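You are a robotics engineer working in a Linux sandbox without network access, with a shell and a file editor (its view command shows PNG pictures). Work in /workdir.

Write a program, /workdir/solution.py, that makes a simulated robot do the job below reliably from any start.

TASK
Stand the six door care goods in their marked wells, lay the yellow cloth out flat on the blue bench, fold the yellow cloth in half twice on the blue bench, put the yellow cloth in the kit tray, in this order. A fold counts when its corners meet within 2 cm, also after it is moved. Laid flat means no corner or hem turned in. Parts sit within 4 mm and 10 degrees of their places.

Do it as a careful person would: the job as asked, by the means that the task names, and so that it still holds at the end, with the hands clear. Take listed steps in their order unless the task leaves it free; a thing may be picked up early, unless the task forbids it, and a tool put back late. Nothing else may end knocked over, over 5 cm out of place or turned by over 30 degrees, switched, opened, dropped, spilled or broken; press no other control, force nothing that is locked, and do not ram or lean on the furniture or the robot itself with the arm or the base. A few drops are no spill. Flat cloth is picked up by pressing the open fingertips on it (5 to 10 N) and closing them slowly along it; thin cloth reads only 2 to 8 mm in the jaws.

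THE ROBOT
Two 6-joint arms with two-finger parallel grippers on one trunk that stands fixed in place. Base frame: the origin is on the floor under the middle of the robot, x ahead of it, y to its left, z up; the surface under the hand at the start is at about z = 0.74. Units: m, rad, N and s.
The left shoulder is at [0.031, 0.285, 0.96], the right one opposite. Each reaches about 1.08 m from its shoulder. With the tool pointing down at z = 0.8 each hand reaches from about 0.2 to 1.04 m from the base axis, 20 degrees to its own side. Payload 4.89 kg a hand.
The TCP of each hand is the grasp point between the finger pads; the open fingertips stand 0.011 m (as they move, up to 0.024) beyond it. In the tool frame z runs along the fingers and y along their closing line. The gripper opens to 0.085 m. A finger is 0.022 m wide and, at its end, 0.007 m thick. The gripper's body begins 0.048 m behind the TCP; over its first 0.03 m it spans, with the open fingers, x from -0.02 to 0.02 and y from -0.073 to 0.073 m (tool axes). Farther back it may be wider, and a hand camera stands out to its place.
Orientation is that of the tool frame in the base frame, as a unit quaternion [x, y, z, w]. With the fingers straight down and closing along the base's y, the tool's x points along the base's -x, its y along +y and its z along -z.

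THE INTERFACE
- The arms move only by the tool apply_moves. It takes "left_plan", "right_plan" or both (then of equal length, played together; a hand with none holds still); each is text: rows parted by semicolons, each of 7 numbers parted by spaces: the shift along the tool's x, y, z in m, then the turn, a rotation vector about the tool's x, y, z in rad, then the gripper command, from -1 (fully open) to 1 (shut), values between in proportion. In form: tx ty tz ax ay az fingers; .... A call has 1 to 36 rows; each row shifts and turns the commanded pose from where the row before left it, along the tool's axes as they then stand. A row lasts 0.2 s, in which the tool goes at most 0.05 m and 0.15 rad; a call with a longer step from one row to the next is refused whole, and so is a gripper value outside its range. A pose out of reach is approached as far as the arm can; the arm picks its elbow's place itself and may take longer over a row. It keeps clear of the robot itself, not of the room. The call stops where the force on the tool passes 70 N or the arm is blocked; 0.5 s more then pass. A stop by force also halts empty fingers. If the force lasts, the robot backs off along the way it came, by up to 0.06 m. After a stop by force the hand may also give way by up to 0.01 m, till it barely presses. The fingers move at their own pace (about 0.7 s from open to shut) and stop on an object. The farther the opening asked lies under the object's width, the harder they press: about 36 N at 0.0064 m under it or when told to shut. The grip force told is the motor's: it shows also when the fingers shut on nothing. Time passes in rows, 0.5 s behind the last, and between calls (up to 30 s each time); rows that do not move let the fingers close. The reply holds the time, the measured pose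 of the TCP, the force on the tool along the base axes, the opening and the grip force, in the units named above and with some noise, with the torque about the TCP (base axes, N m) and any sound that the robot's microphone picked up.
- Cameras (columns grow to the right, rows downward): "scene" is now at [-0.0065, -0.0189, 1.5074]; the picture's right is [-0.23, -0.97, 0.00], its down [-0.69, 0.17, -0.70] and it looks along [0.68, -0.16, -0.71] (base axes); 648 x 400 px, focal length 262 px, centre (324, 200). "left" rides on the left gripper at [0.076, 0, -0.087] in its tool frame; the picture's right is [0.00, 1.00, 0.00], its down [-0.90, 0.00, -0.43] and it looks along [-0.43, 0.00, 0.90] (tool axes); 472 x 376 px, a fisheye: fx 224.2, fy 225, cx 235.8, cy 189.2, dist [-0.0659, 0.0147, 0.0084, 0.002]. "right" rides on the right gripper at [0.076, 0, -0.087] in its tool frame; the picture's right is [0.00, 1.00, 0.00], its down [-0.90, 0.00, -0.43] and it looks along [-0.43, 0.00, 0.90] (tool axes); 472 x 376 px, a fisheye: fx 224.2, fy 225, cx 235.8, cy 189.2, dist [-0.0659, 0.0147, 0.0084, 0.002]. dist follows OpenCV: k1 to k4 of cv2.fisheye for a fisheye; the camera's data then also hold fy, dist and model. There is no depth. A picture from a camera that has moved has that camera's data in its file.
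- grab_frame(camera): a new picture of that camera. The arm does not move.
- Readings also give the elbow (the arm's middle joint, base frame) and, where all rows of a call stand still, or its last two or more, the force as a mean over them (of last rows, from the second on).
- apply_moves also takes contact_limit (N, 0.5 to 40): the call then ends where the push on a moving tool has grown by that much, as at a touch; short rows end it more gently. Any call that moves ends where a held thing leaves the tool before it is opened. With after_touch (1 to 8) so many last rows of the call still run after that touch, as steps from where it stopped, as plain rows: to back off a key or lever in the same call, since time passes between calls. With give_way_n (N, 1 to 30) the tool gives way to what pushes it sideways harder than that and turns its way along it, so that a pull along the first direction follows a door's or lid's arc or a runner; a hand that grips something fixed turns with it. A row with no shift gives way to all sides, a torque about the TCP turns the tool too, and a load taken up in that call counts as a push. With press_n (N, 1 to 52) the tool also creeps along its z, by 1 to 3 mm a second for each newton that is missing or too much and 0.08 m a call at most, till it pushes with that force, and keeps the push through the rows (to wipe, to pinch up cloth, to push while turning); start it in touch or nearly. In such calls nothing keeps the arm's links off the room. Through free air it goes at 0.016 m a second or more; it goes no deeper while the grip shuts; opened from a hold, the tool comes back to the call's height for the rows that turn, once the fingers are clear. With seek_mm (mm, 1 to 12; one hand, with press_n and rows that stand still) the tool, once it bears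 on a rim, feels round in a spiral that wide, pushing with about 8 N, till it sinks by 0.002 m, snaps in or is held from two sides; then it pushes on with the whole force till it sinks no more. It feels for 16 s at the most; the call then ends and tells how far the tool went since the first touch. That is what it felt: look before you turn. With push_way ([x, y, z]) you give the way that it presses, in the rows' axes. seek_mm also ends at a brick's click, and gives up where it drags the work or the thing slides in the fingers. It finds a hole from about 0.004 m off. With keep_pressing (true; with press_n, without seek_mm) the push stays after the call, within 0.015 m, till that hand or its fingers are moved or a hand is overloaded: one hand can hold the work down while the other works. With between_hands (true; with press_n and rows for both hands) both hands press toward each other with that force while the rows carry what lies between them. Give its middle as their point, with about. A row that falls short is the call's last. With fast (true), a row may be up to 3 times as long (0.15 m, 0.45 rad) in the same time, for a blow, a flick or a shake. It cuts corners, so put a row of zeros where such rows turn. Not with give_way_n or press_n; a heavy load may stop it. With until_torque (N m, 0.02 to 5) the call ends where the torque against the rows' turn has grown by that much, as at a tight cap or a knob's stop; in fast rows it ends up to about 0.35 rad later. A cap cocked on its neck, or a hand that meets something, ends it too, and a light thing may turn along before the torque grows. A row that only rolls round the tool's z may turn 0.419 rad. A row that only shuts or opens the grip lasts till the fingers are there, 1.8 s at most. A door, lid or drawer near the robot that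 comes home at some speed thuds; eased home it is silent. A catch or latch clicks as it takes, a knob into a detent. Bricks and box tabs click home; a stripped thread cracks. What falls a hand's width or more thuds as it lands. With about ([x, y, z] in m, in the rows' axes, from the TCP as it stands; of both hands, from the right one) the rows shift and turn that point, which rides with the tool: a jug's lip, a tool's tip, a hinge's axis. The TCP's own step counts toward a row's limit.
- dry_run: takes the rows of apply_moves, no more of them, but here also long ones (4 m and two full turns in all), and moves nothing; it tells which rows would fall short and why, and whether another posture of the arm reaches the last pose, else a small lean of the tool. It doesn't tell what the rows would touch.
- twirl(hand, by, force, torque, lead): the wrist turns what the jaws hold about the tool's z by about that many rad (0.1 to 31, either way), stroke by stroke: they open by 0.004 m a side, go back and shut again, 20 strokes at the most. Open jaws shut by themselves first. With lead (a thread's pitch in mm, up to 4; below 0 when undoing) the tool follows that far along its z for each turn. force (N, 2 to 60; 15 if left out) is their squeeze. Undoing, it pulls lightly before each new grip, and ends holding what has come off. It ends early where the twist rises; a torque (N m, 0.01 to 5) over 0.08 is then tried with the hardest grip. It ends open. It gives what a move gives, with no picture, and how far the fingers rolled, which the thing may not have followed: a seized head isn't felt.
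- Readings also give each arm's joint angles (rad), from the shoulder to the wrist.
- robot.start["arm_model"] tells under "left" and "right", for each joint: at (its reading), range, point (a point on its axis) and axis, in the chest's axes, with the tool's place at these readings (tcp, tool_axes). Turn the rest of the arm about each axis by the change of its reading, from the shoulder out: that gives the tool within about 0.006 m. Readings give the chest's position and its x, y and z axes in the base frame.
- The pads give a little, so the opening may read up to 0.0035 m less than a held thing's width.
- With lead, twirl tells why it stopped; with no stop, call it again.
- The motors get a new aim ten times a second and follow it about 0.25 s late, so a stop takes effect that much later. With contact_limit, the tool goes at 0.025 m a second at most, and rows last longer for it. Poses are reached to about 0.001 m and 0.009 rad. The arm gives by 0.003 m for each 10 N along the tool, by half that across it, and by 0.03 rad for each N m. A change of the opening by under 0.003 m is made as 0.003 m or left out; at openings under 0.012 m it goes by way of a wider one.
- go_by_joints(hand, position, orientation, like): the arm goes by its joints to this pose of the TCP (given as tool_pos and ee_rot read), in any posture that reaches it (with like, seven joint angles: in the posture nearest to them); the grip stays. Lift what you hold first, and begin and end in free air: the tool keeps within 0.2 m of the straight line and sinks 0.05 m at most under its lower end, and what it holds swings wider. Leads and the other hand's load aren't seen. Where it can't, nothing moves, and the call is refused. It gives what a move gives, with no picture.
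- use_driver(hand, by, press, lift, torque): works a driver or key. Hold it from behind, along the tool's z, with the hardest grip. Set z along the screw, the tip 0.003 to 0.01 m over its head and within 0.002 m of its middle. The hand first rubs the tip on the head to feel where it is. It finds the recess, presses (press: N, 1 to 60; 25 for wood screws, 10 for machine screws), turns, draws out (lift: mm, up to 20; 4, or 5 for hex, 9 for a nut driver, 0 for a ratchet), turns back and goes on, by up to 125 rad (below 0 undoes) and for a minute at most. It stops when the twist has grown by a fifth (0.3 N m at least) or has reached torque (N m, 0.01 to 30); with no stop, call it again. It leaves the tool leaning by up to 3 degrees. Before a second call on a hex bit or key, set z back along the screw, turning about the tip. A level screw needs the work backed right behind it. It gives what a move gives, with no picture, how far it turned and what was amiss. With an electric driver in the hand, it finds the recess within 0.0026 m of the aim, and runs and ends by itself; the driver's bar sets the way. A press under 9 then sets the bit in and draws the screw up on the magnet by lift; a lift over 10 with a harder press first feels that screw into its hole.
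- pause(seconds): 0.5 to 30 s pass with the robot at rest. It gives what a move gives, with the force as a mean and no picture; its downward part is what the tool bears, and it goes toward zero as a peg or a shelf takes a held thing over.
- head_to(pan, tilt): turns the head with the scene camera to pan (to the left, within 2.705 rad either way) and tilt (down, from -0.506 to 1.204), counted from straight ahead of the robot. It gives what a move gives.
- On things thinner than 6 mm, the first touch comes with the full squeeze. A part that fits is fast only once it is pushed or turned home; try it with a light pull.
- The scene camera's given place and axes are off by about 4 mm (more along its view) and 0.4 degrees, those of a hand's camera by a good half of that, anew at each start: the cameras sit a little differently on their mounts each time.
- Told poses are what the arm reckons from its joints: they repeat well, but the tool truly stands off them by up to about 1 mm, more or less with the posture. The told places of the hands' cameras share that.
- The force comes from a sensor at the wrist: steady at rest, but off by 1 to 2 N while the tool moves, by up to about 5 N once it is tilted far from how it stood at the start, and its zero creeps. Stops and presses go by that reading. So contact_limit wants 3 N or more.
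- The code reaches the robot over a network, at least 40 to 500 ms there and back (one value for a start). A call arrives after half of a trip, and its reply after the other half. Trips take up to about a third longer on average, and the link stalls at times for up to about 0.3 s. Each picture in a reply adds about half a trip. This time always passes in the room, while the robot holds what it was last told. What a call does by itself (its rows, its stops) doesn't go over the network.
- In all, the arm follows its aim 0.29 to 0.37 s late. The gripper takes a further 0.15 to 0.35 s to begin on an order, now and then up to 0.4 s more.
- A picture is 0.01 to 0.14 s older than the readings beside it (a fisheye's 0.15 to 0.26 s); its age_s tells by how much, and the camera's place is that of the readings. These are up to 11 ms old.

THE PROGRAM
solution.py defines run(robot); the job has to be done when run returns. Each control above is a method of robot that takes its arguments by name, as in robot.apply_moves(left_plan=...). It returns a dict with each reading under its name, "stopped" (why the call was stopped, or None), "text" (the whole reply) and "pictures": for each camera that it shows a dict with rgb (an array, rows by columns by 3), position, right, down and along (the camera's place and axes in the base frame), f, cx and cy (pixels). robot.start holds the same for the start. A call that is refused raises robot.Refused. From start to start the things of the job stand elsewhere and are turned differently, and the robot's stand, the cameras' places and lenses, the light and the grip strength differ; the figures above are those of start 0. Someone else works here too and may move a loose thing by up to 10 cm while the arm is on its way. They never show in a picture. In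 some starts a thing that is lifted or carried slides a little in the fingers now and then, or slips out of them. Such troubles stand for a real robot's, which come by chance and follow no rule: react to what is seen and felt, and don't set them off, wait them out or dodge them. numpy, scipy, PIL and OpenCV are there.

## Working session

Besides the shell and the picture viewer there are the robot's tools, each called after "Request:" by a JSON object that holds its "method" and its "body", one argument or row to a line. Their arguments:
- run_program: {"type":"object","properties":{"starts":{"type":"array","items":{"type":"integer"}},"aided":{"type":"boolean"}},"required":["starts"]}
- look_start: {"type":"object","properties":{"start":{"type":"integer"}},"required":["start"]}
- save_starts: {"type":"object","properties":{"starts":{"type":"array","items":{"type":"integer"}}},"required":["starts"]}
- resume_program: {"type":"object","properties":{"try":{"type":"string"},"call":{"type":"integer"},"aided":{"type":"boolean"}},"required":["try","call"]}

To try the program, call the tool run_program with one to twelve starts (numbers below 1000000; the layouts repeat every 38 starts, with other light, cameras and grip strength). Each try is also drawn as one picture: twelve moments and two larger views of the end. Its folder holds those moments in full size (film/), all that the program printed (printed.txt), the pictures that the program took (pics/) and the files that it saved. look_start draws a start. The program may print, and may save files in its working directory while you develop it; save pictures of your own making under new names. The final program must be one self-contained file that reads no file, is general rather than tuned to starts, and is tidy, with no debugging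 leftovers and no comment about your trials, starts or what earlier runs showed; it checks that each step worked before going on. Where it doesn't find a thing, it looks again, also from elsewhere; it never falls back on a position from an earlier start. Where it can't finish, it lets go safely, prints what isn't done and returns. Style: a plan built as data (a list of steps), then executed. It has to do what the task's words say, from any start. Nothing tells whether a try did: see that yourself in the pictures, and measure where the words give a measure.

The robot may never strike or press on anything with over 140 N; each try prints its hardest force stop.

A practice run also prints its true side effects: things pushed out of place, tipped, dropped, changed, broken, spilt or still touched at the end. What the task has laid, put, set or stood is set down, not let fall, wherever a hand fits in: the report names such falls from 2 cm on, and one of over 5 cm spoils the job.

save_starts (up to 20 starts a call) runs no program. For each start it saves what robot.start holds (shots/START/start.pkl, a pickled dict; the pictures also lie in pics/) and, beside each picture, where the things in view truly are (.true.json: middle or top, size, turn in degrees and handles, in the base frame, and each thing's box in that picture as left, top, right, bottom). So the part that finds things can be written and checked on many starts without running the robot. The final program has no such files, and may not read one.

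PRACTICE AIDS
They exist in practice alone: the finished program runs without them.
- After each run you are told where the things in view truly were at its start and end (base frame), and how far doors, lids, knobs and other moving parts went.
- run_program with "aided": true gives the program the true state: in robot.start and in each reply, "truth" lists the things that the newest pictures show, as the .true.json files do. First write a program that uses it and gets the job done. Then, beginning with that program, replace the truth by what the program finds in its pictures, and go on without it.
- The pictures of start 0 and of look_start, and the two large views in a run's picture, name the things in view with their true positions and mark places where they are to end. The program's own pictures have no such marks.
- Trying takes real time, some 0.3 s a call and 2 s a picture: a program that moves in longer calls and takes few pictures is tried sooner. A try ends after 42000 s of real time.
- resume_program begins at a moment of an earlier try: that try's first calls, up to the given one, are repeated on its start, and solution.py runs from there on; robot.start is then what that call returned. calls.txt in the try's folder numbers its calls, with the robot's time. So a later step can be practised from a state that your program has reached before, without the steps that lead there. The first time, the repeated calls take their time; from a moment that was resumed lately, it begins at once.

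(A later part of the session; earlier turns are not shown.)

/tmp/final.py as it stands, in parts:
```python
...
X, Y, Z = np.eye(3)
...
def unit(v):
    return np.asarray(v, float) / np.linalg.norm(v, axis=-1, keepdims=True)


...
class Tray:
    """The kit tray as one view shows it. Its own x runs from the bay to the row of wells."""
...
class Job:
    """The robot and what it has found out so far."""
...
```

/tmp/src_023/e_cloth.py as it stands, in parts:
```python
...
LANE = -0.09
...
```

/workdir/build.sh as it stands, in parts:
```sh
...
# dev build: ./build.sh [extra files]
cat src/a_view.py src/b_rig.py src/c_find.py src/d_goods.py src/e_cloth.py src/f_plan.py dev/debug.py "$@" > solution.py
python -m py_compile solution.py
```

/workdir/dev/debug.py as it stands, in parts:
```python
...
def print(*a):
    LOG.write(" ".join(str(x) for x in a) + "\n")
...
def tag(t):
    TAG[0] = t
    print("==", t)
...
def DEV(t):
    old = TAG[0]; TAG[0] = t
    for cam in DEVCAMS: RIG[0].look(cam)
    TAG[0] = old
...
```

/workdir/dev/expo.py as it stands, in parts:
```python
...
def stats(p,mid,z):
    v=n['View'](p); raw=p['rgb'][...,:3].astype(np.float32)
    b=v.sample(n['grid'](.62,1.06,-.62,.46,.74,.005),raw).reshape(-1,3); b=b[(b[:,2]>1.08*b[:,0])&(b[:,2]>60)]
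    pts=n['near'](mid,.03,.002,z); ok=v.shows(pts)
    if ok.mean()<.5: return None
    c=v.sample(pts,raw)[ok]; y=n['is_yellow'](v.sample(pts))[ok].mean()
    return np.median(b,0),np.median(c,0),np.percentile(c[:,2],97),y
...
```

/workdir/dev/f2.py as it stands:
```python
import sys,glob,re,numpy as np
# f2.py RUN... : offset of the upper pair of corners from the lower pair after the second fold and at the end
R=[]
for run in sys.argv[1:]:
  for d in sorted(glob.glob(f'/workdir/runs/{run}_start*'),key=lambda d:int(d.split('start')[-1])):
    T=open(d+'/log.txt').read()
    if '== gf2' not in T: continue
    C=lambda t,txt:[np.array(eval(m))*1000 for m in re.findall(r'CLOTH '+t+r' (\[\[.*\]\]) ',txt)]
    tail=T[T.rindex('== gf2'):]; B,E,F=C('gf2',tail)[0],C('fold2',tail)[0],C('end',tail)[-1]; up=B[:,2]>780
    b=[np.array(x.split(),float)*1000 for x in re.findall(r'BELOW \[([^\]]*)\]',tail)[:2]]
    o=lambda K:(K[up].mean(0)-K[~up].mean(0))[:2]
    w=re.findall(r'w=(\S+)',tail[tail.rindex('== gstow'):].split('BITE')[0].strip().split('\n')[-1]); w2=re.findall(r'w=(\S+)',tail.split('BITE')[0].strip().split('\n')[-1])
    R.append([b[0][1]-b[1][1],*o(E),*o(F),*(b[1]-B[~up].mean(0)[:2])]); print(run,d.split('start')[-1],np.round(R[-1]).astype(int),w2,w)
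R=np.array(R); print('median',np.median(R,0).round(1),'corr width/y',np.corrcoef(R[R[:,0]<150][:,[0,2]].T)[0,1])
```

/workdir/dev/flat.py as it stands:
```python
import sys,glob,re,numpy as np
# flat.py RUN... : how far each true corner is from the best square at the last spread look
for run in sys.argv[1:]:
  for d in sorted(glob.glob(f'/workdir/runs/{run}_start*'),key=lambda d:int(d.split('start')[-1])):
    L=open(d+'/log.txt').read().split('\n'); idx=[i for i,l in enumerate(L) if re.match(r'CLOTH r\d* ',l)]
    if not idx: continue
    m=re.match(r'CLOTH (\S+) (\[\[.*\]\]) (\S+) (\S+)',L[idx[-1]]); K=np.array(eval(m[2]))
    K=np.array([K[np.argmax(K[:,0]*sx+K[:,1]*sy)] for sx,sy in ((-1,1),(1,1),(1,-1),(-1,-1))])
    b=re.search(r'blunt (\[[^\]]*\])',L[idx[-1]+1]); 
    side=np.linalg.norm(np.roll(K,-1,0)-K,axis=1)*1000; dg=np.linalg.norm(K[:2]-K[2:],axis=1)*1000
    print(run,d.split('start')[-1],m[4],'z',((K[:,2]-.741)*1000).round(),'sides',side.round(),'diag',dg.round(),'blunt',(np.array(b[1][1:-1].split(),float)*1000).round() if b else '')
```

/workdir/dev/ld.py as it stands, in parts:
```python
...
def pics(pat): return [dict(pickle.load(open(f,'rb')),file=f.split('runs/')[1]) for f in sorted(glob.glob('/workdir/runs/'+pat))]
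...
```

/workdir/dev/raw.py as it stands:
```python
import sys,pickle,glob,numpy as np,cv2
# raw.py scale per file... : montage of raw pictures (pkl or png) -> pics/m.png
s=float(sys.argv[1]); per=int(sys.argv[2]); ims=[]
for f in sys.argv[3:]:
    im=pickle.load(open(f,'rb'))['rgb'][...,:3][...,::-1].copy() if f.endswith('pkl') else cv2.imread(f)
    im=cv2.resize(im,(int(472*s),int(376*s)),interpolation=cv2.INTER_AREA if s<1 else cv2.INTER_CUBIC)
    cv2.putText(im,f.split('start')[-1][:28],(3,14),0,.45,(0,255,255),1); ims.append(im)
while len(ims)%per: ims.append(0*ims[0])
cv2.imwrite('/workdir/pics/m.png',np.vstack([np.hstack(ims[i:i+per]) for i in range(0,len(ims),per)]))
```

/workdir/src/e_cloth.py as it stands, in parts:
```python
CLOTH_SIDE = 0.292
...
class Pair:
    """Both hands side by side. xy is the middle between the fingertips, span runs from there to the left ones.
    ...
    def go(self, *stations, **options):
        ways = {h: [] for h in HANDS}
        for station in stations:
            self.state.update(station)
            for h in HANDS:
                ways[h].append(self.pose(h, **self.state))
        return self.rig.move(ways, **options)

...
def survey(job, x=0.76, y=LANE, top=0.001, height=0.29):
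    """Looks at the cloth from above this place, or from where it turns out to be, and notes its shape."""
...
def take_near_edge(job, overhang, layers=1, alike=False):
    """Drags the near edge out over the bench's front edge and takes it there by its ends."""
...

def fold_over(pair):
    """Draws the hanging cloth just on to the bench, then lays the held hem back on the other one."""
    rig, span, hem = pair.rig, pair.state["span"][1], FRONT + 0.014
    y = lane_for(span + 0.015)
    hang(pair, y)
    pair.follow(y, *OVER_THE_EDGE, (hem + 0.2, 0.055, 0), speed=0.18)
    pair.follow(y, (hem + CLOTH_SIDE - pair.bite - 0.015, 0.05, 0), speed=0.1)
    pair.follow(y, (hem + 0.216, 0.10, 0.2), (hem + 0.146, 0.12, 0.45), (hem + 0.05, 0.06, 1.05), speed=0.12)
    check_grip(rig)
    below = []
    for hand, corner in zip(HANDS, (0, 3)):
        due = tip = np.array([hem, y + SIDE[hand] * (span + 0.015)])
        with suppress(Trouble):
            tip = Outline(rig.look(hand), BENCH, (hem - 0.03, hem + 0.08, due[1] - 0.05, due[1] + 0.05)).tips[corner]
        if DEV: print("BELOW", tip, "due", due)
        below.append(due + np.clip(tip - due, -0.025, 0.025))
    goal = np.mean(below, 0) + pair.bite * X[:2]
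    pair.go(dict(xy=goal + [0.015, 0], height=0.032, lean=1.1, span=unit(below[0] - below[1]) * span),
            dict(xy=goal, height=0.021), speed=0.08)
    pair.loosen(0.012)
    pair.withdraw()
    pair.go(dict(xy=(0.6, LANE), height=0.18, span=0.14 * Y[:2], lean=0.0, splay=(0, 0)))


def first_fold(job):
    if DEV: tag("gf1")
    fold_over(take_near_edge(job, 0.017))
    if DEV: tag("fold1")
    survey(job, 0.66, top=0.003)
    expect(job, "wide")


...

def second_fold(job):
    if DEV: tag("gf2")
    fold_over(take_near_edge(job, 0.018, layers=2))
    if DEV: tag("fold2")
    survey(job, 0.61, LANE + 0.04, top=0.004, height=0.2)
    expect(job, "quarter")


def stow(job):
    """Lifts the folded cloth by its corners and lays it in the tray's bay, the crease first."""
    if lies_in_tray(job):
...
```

```bash
cd /workdir; python dev/scoop.py 033 | cut -c5-; python dev/flat.py 033; grep -H CLOSE runs/033_*/log.txt | sed 's/runs.033_//; s/.log.txt//' | awk '{print $1,$6,$7,$8}' | tr '\n' ';'; grep -n "" runs/033_start74/calls.txt | sed -n '385,425p' | cut -c1-110
```

```text
44 gf1 L bench z  0 diag   0 | drag x -16 z -11 | jaws x 12 y 13 z -5 w 16 | gap 4
44 gf1 R bench z  7 diag  -9 | drag x -15 z   3 | jaws x 15 y 14 z -7 w 16 | gap 8
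48 gf1 L bench z  0 diag  -3 | drag x -13 z -12 | jaws x 12 y 16 z -5 w 16 | gap 3
48 gf1 R bench z  0 diag  -4 | drag x -15 z -12 | jaws x 10 y 10 z -4 w 16 | gap 4
50 g   L bench z 11 diag  -4 | drag x -17 z  -4 | jaws x 10 y 15 z -5 w 16 | r z0 diag2
50 g   R bench z  7 diag   0 | drag x -19 z   4 | jaws x 13 y 20 z -6 w 16 | r z0 diag4
50 gf1 L bench z  0 diag   4 | drag x -16 z  -5 | jaws x 11 y 12 z -5 w 16 | gap 4
50 gf1 R bench z  0 diag   2 | drag x -15 z  -9 | jaws x 11 y 18 z -5 w 16 | gap 5
51 gf1 L bench z  0 diag   0 | drag x -10 z -13 | jaws x 12 y 10 z -6 w 15 | gap 3
51 gf1 R bench z 11 diag  -7 | drag x -19 z  -3 | jaws x 13 y 16 z -6 w 15 | gap 8
52 gf1 L bench z  0 diag   1 | drag x -13 z -12 | jaws x 12 y 14 z -6 w 18 | gap 1
52 gf1 R bench z  4 diag  -6 | drag x -16 z  -2 | jaws x 15 y 14 z -6 w 18 | gap 5
53 gf1 L bench z  3 diag   3 | drag x -16 z   0 | jaws x 13 y 17 z -5 w 16 | gap 3
53 gf1 R bench z  0 diag  -2 | drag x -10 z -12 | jaws x 11 y 12 z -5 w 16 | gap 3
65 gf1 L bench z  0 diag   0 | drag x -10 z -13 | jaws x 13 y 10 z -6 w 16 | gap 2
65 gf1 R bench z  2 diag  -5 | drag x -19 z  -2 | jaws x 12 y 16 z -6 w 16 | gap 5
66 gf1 L bench z  0 diag   1 | drag x  -6 z -13 | jaws x 13 y  9 z -5 w 16 | gap 3
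66 gf1 R bench z  0 diag  -3 | drag x -16 z  -3 | jaws x 14 y 16 z -6 w 16 | gap 4
70 gf1 L bench z  0 diag  -2 | drag x  -9 z  -8 | jaws x 19 y 16 z -8 w 15 | gap 5
70 gf1 R bench z  0 diag   3 | drag x -16 z  -7 | jaws x 12 y 16 z -6 w 15 | gap 1
71 gf1 L bench z  0 diag   2 | drag x -14 z -13 | jaws x 10 y 14 z -5 w 17 | gap 2
71 gf1 R bench z  2 diag  -7 | drag x -13 z  -6 | jaws x 14 y 13 z -7 w 17 | gap 7
74 gf1 L bench z  0 diag  -2 | drag x -14 z  -8 | jaws x 14 y  9 z -6 w 15 | gap 5
74 gf1 R bench z  0 diag  -4 | drag x -15 z  -4 | jaws x 14 y 14 z -7 w 15 | gap 6
75 gf1 L bench z  0 diag  -1 | drag x -13 z -15 | jaws x  9 y 12 z -4 w 15 | gap 5
75 gf1 R bench z  0 diag   4 | drag x  -8 z -15 | jaws x 10 y 16 z -4 w 15 | gap 3
033 44 0.97 z [0. 0. 0. 7.] sides [293. 294. 289. 283.] diag [414. 405.] blunt [6. 3. 1. 6.]
033 48 1.0 z [0. 1. 4. 0.] sides [290. 294. 292. 285.] diag [411. 410.] blunt [7. 3. 2. 6.]
033 50 1.0 z [0. 0. 0. 0.] sides [293. 296. 295. 296.] diag [418. 416.] blunt [4. 4. 0. 3.]
033 51 0.99 z [ 0.  0.  0. 11.] sides [293. 293. 294. 282.] diag [414. 407.] blunt [7. 4. 1. 1.]
033 52 0.99 z [0. 0. 0. 4.] sides [292. 293. 293. 286.] diag [415. 408.] blunt [6. 1. 2. 3.]
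033 53 0.99 z [3. 2. 0. 0.] sides [294. 289. 294. 294.] diag [417. 412.] blunt [3. 1. 2. 6.]
033 65 0.99 z [0. 1. 0. 2.] sides [294. 289. 295. 287.] diag [414. 409.] blunt [5. 5. 1. 1.]
033 66 0.99 z [0. 1. 0. 0.] sides [292. 293. 296. 286.] diag [415. 411.] blunt [7. 3. 2. 5.]
033 70 0.99 z [0. 0. 5. 0.] sides [290. 294. 294. 295.] diag [412. 417.] blunt [8. 1. 1. 4.]
033 71 0.98 z [0. 1. 1. 2.] sides [295. 293. 292. 284.] diag [416. 407.] blunt [4. 3. 1. 6.]
033 74 0.99 z [0. 0. 2. 0.] sides [292. 293. 294. 283.] diag [412. 410.] blunt [7. 3. 1. 4.]
033 75 0.98 z [0. 9. 2. 0.] sides [294. 292. 296. 293.] diag [413. 418.] blunt [6. 1. 0. 2.]
start44:CLOSE [0.001 0.0025] ;start48:CLOSE [0.0005 0.0025] ;start50:CLOSE [0.0111 0.0007] ;start50:CLOSE [0.0057 0.0007] ;start50:CLOSE [0.0036 0.0028] ;start51:CLOSE [0.0022 0.002 ];start52:CLOSE [0.0005 0.0028] ;start53:CLOSE [0.0021 0.0027] ;start65:CLOSE [0.0013 0.0006] ;start66:CLOSE [0.0023 0.0007] ;start70:CLOSE [0.0004 0.0011] ;start71:CLOSE [0.0023 0.0014] ;start74:CLOSE [0.0016 0.002 ];start75:CLOSE [0.0026 0. ];385:385 694.2 s apply_moves
386:386 695.5 s apply_moves
387:387 696.8 s apply_moves
388:388 698.1 s apply_moves
389:389 699.4 s apply_moves
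390:390 700.4 s pause
391:391 700.5 s grab_frame
392:392 703.6 s apply_moves
393:393 705.2 s apply_moves
394:394 707.2 s apply_moves
395:395 709.6 s apply_moves
396:396 711.3 s apply_moves
397:397 712.3 s pause
398:398 712.4 s grab_frame
399:399 715.1 s apply_moves
400:400 719.5 s apply_moves
401:401 721.1 s apply_moves
402:402 724.8 s apply_moves
403:403 725.9 s pause
404:404 726.0 s grab_frame
405:405 727.1 s pause
406:406 727.1 s grab_frame
407:407 729.1 s apply_moves
408:408 730.8 s apply_moves
409:409 732.3 s apply_moves
410:410 734.2 s apply_moves
411:411 735.5 s apply_moves
412:412 738.2 s apply_moves
413:413 741.0 s apply_moves
414:414 742.1 s pause
415:415 742.1 s grab_frame
416:416 746.7 s apply_moves
417:417 747.8 s pause
418:418 747.9 s grab_frame
419:419 750.7 s apply_moves
420:420 752.4 s apply_moves
421:421 758.5 s apply_moves
422:422 761.4 s apply_moves
423:423 763.1 s apply_moves
424:424 764.8 s apply_moves
425:425 767.2 s apply_moves
```

```bash
cd /workdir; export OMP_NUM_THREADS=1; python - <<'E'
p='src/e_cloth.py'; s=open(p).read()
def rep(a,b):
    global s
    assert s.count(a)==1,(s.count(a),a); s=s.replace(a,b)
rep('''def fold_over(pair):
    """Draws the hanging cloth just on to the bench, then lays the held hem back on the other one."""
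''','''def double_over(pair):
    """Draws the hanging cloth just on to the bench and brings the held hem back over the other. Gives that one's ends."""
''')
rep('''        below.append(due + np.clip(tip - due, -0.025, 0.025))
    goal = np.mean(below, 0) + pair.bite * X[:2]
    pair.go(dict(xy=goal + [0.015, 0], height=0.032, lean=1.1, span=unit(below[0] - below[1]) * span),
''','''        below.append(due + np.clip(tip - due, -0.025, 0.025))
    return np.array(below)


def lay_hem(pair, left, right):
    """Lays the held hem down between these places and lets go."""
    goal = (left + right) / 2 + pair.bite * X[:2]
    pair.go(dict(xy=goal + [0.015, 0], height=0.032, lean=1.1, span=unit(left - right) * pair.state["span"][1]),
''')
rep('''    fold_over(take_near_edge(job, 0.017))
''','''    pair = take_near_edge(job, 0.017)
    lay_hem(pair, *(double_over(pair) - 0.003 * X[:2]))
''')
rep('''def second_fold(job):
    if DEV: tag("gf2")
    fold_over(take_near_edge(job, 0.018, layers=2))
''','''def second_fold(job):
    """Folds by the free corners, on the right. Where the lower half is too wide, its crease has rolled: it is hung up again."""
    if DEV: tag("gf2")
    pair = take_near_edge(job, 0.018, layers=2)
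    for _ in range(3):
        left, right = double_over(pair)
        if left[1] - right[1] < CLOTH_SIDE / 2 + 0.003:
            break
    lay_hem(pair, np.array([left[0], right[1] + CLOTH_SIDE / 2 - 0.002]), right)
''')
open(p,'w').write(s)
E
python dev/fake2.py cloth | grep -v -E "heap|ARMS"; grep -E "^(WELLS|GOODS)" runs/033_start74/log.txt | cut -c1-90
python - <<'E'
import sys; sys.path.insert(0,'/workdir/dev')
from ld import *
P=pics('033_start74/d*_gf2_*.pkl')
open('/workdir/dev/exp24.py','w').write(f'''

def run(robot):
    job = Job(robot); rig = job.rig
    rig.mount["left"], rig.mount["right"] = np.array({P[0]['mount'].tolist()}), np.array({P[1]['mount'].tolist()})
    job.tray = Tray.__new__(Tray); job.tray.middle, job.tray.turn = np.array([0.795, -0.43]), 0.0
    try:
        pair = Pair(rig, (0.654, 0.0055), (0.654, -0.1145), splay=(0.22, 0.22), height=0.06, lean=1.05); pair.bite = 0.0105
        for n in range(3):
            tag("gf2"); left, right = double_over(pair)
            print("WIDTH", left[1] - right[1])
        lay_hem(pair, np.array([left[0], right[1] + CLOTH_SIDE / 2 - 0.002]), right)
        tag("fold2"); survey(job, 0.61, LANE + 0.04, top=0.004, height=0.2)
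    except Exception:
        print(traceback.format_exc())
''')
E
./build.sh dev/exp24.py
```

```text
-0.33 draw_out 33
-0.33 first_fold 45
-0.33 turn_lengthwise 46
-0.33 second_fold 42
-0.33 stow REACHleft 0.009 [0.848, -0.265, 0.936]
-0.33 stow REACHleft 0.011 [0.848, -0.265, 0.906]
-0.33 stow 38
-0.23 draw_out 33
-0.23 first_fold 45
-0.23 turn_lengthwise 46
-0.23 second_fold 42
-0.23 stow 37
WELLS 24 [-1.8696  1.5953  3.6507 -0.464  -3.4922  3.4527] ['white wax stick', 'beige wax 
GOODS [ 1.6172 -1.6145  1.5126 -1.1128 -3.2018  0.504 ] {'green': array([-0.001,  0.001]),
```

Request:
{"method": "resume_program", "body": {
  "try": "033_start74",
  "call": 406,
  "aided": true
}}

```text
start 74: the program ran to its end; ended at 787 s after 33 calls; force stops 0; side effects: none; picture: runs/034_start74/film.png
truly, at the start (base frame, m): white wax stick middle [0.725, 0.39, 0.767], turned 84.0 degrees; beige wax stick middle [0.661, 0.415, 0.767], turned -130.0 degrees; red wax stick middle [0.844, 0.344, 0.767], turned -139.0 degrees; brown wax stick middle [0.7, 0.229, 0.767], turned -139.0 degrees; door oil bottle middle [0.786, 0.442, 0.78], turned 154.0 degrees; green wax tin middle [0.768, 0.329, 0.757], turned -34.0 degrees; yellow cloth middle [0.875, -0.027, 0.755], its own corners [[0.805, 0.032, 0.741], [0.779, -0.057, 0.75], [0.972, -0.076, 0.741], [0.909, 0.049, 0.742]], 29% lying open; blue bench top [0.84, -0.08, 0.74], turned -90.0 degrees; kit tray top [0.762, -0.33, 0.746], turned -90.0 degrees; kit tray middle [0.795, -0.33, 0.755], turned -90.0 degrees; care kit leaflet middle [0.987, 0.3, 0.873], turned -90.0 degrees
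truly, at the end (base frame, m): white wax stick middle [0.9, -0.334, 0.773], turned 84.0 degrees; beige wax stick middle [0.9, -0.365, 0.773], turned -132.0 degrees; red wax stick middle [0.901, -0.396, 0.773], turned -132.0 degrees; brown wax stick middle [0.901, -0.427, 0.773], turned -131.0 degrees; door oil bottle middle [0.901, -0.464, 0.786], turned 157.0 degrees; green wax tin middle [0.902, -0.51, 0.763], turned -28.0 degrees; yellow cloth middle [0.669, -0.063, 0.743], its own corners [[0.609, -0.139, 0.743], [0.599, -0.115, 0.741], [0.602, -0.144, 0.741], [0.602, -0.143, 0.742]], 27% lying open; blue bench top [0.84, -0.08, 0.74], turned -90.0 degrees; kit tray top [0.763, -0.43, 0.746], turned -90.0 degrees; care kit leaflet middle [0.987, 0.3, 0.873], turned -90.0 degrees
```

```bash
cd /workdir; grep -E "^(==|CLOTH|BELOW|WIDTH|OUTLINE|Trace)" runs/034_start74/log.txt | cut -c1-200 | uniq; python dev/raw.py 0.8 3 runs/034_start74/d00[1357]*.pkl runs/034_start74/d00[26]*.pkl
```

```text
== gf2
CLOTH gf2 [[0.647, -0.121, 0.805], [0.6, -0.112, 0.741], [0.603, -0.14, 0.742], [0.644, -0.126, 0.806]] 0.808 0.29
BELOW [0.602  0.0165] due [0.604  0.0205]
CLOTH gf2 [[0.647, -0.121, 0.805], [0.6, -0.112, 0.741], [0.603, -0.14, 0.742], [0.644, -0.126, 0.806]] 0.808 0.29
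BELOW [ 0.603  -0.1375] due [ 0.604  -0.1295]
WIDTH 0.154
== gf2
CLOTH gf2 [[0.648, -0.122, 0.804], [0.6, -0.117, 0.741], [0.606, -0.147, 0.742], [0.645, -0.127, 0.805]] 0.808 0.29
BELOW [0.601  0.0115] due [0.604  0.0205]
CLOTH gf2 [[0.648, -0.122, 0.804], [0.6, -0.117, 0.741], [0.606, -0.147, 0.742], [0.645, -0.127, 0.805]] 0.808 0.29
BELOW [ 0.606  -0.1455] due [ 0.604  -0.1295]
WIDTH 0.157
== gf2
CLOTH gf2 [[0.647, -0.12, 0.805], [0.6, -0.115, 0.741], [0.604, -0.144, 0.742], [0.644, -0.125, 0.806]] 0.807 0.29
BELOW [0.601  0.0135] due [0.604  0.0205]
CLOTH gf2 [[0.647, -0.12, 0.805], [0.6, -0.115, 0.741], [0.604, -0.144, 0.742], [0.644, -0.125, 0.806]] 0.807 0.29
BELOW [ 0.604  -0.1415] due [ 0.604  -0.1295]
WIDTH 0.155
== fold2
CLOTH fold2 [[0.609, -0.139, 0.743], [0.599, -0.115, 0.741], [0.602, -0.144, 0.741], [0.602, -0.143, 0.742]] 0.769 0.27
OUTLINE area 0.274 len [0.1483 0.1528 0.1472 0.1612] blunt [0.0065 0.0028 0.0035 0.0027] waves [0.003  0.0035 0.0007 0.0027] corners [[0.593, 0.016], [0.741, 0.016], [0.748, -0.137], [0.601, -0.145]]
```

View /workdir/pics/m.png

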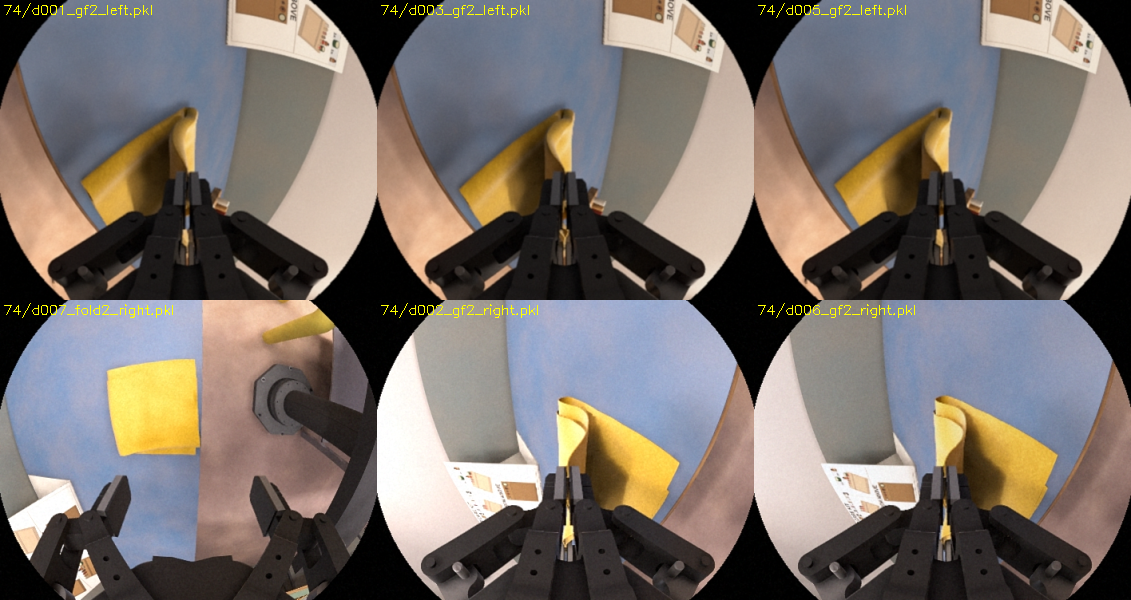

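```bash
cd /workdir; ls; ls src; wc -l src/*; cat final.sh build.sh
```

```text
__pycache__
build.sh
dev
final.sh
pics
runs
shots
solution.py
src
start0
summ.py
a_view.py
b_rig.py
c_find.py
d_goods.py
e_cloth.py
f_plan.py
   91 src/a_view.py
  110 src/b_rig.py
  244 src/c_find.py
  358 src/d_goods.py
  485 src/e_cloth.py
   54 src/f_plan.py
 1342 total
#!/bin/sh
# final build: the sources without their DEV lines
cat src/a_view.py src/b_rig.py src/c_find.py src/d_goods.py src/e_cloth.py src/f_plan.py | grep -v "^ *if DEV:" > "${1:-solution.py}"
python -m py_compile "${1:-solution.py}"
#!/bin/sh
# dev build: ./build.sh [extra files]
cat src/a_view.py src/b_rig.py src/c_find.py src/d_goods.py src/e_cloth.py src/f_plan.py dev/debug.py "$@" > solution.py
python -m py_compile solution.py
```

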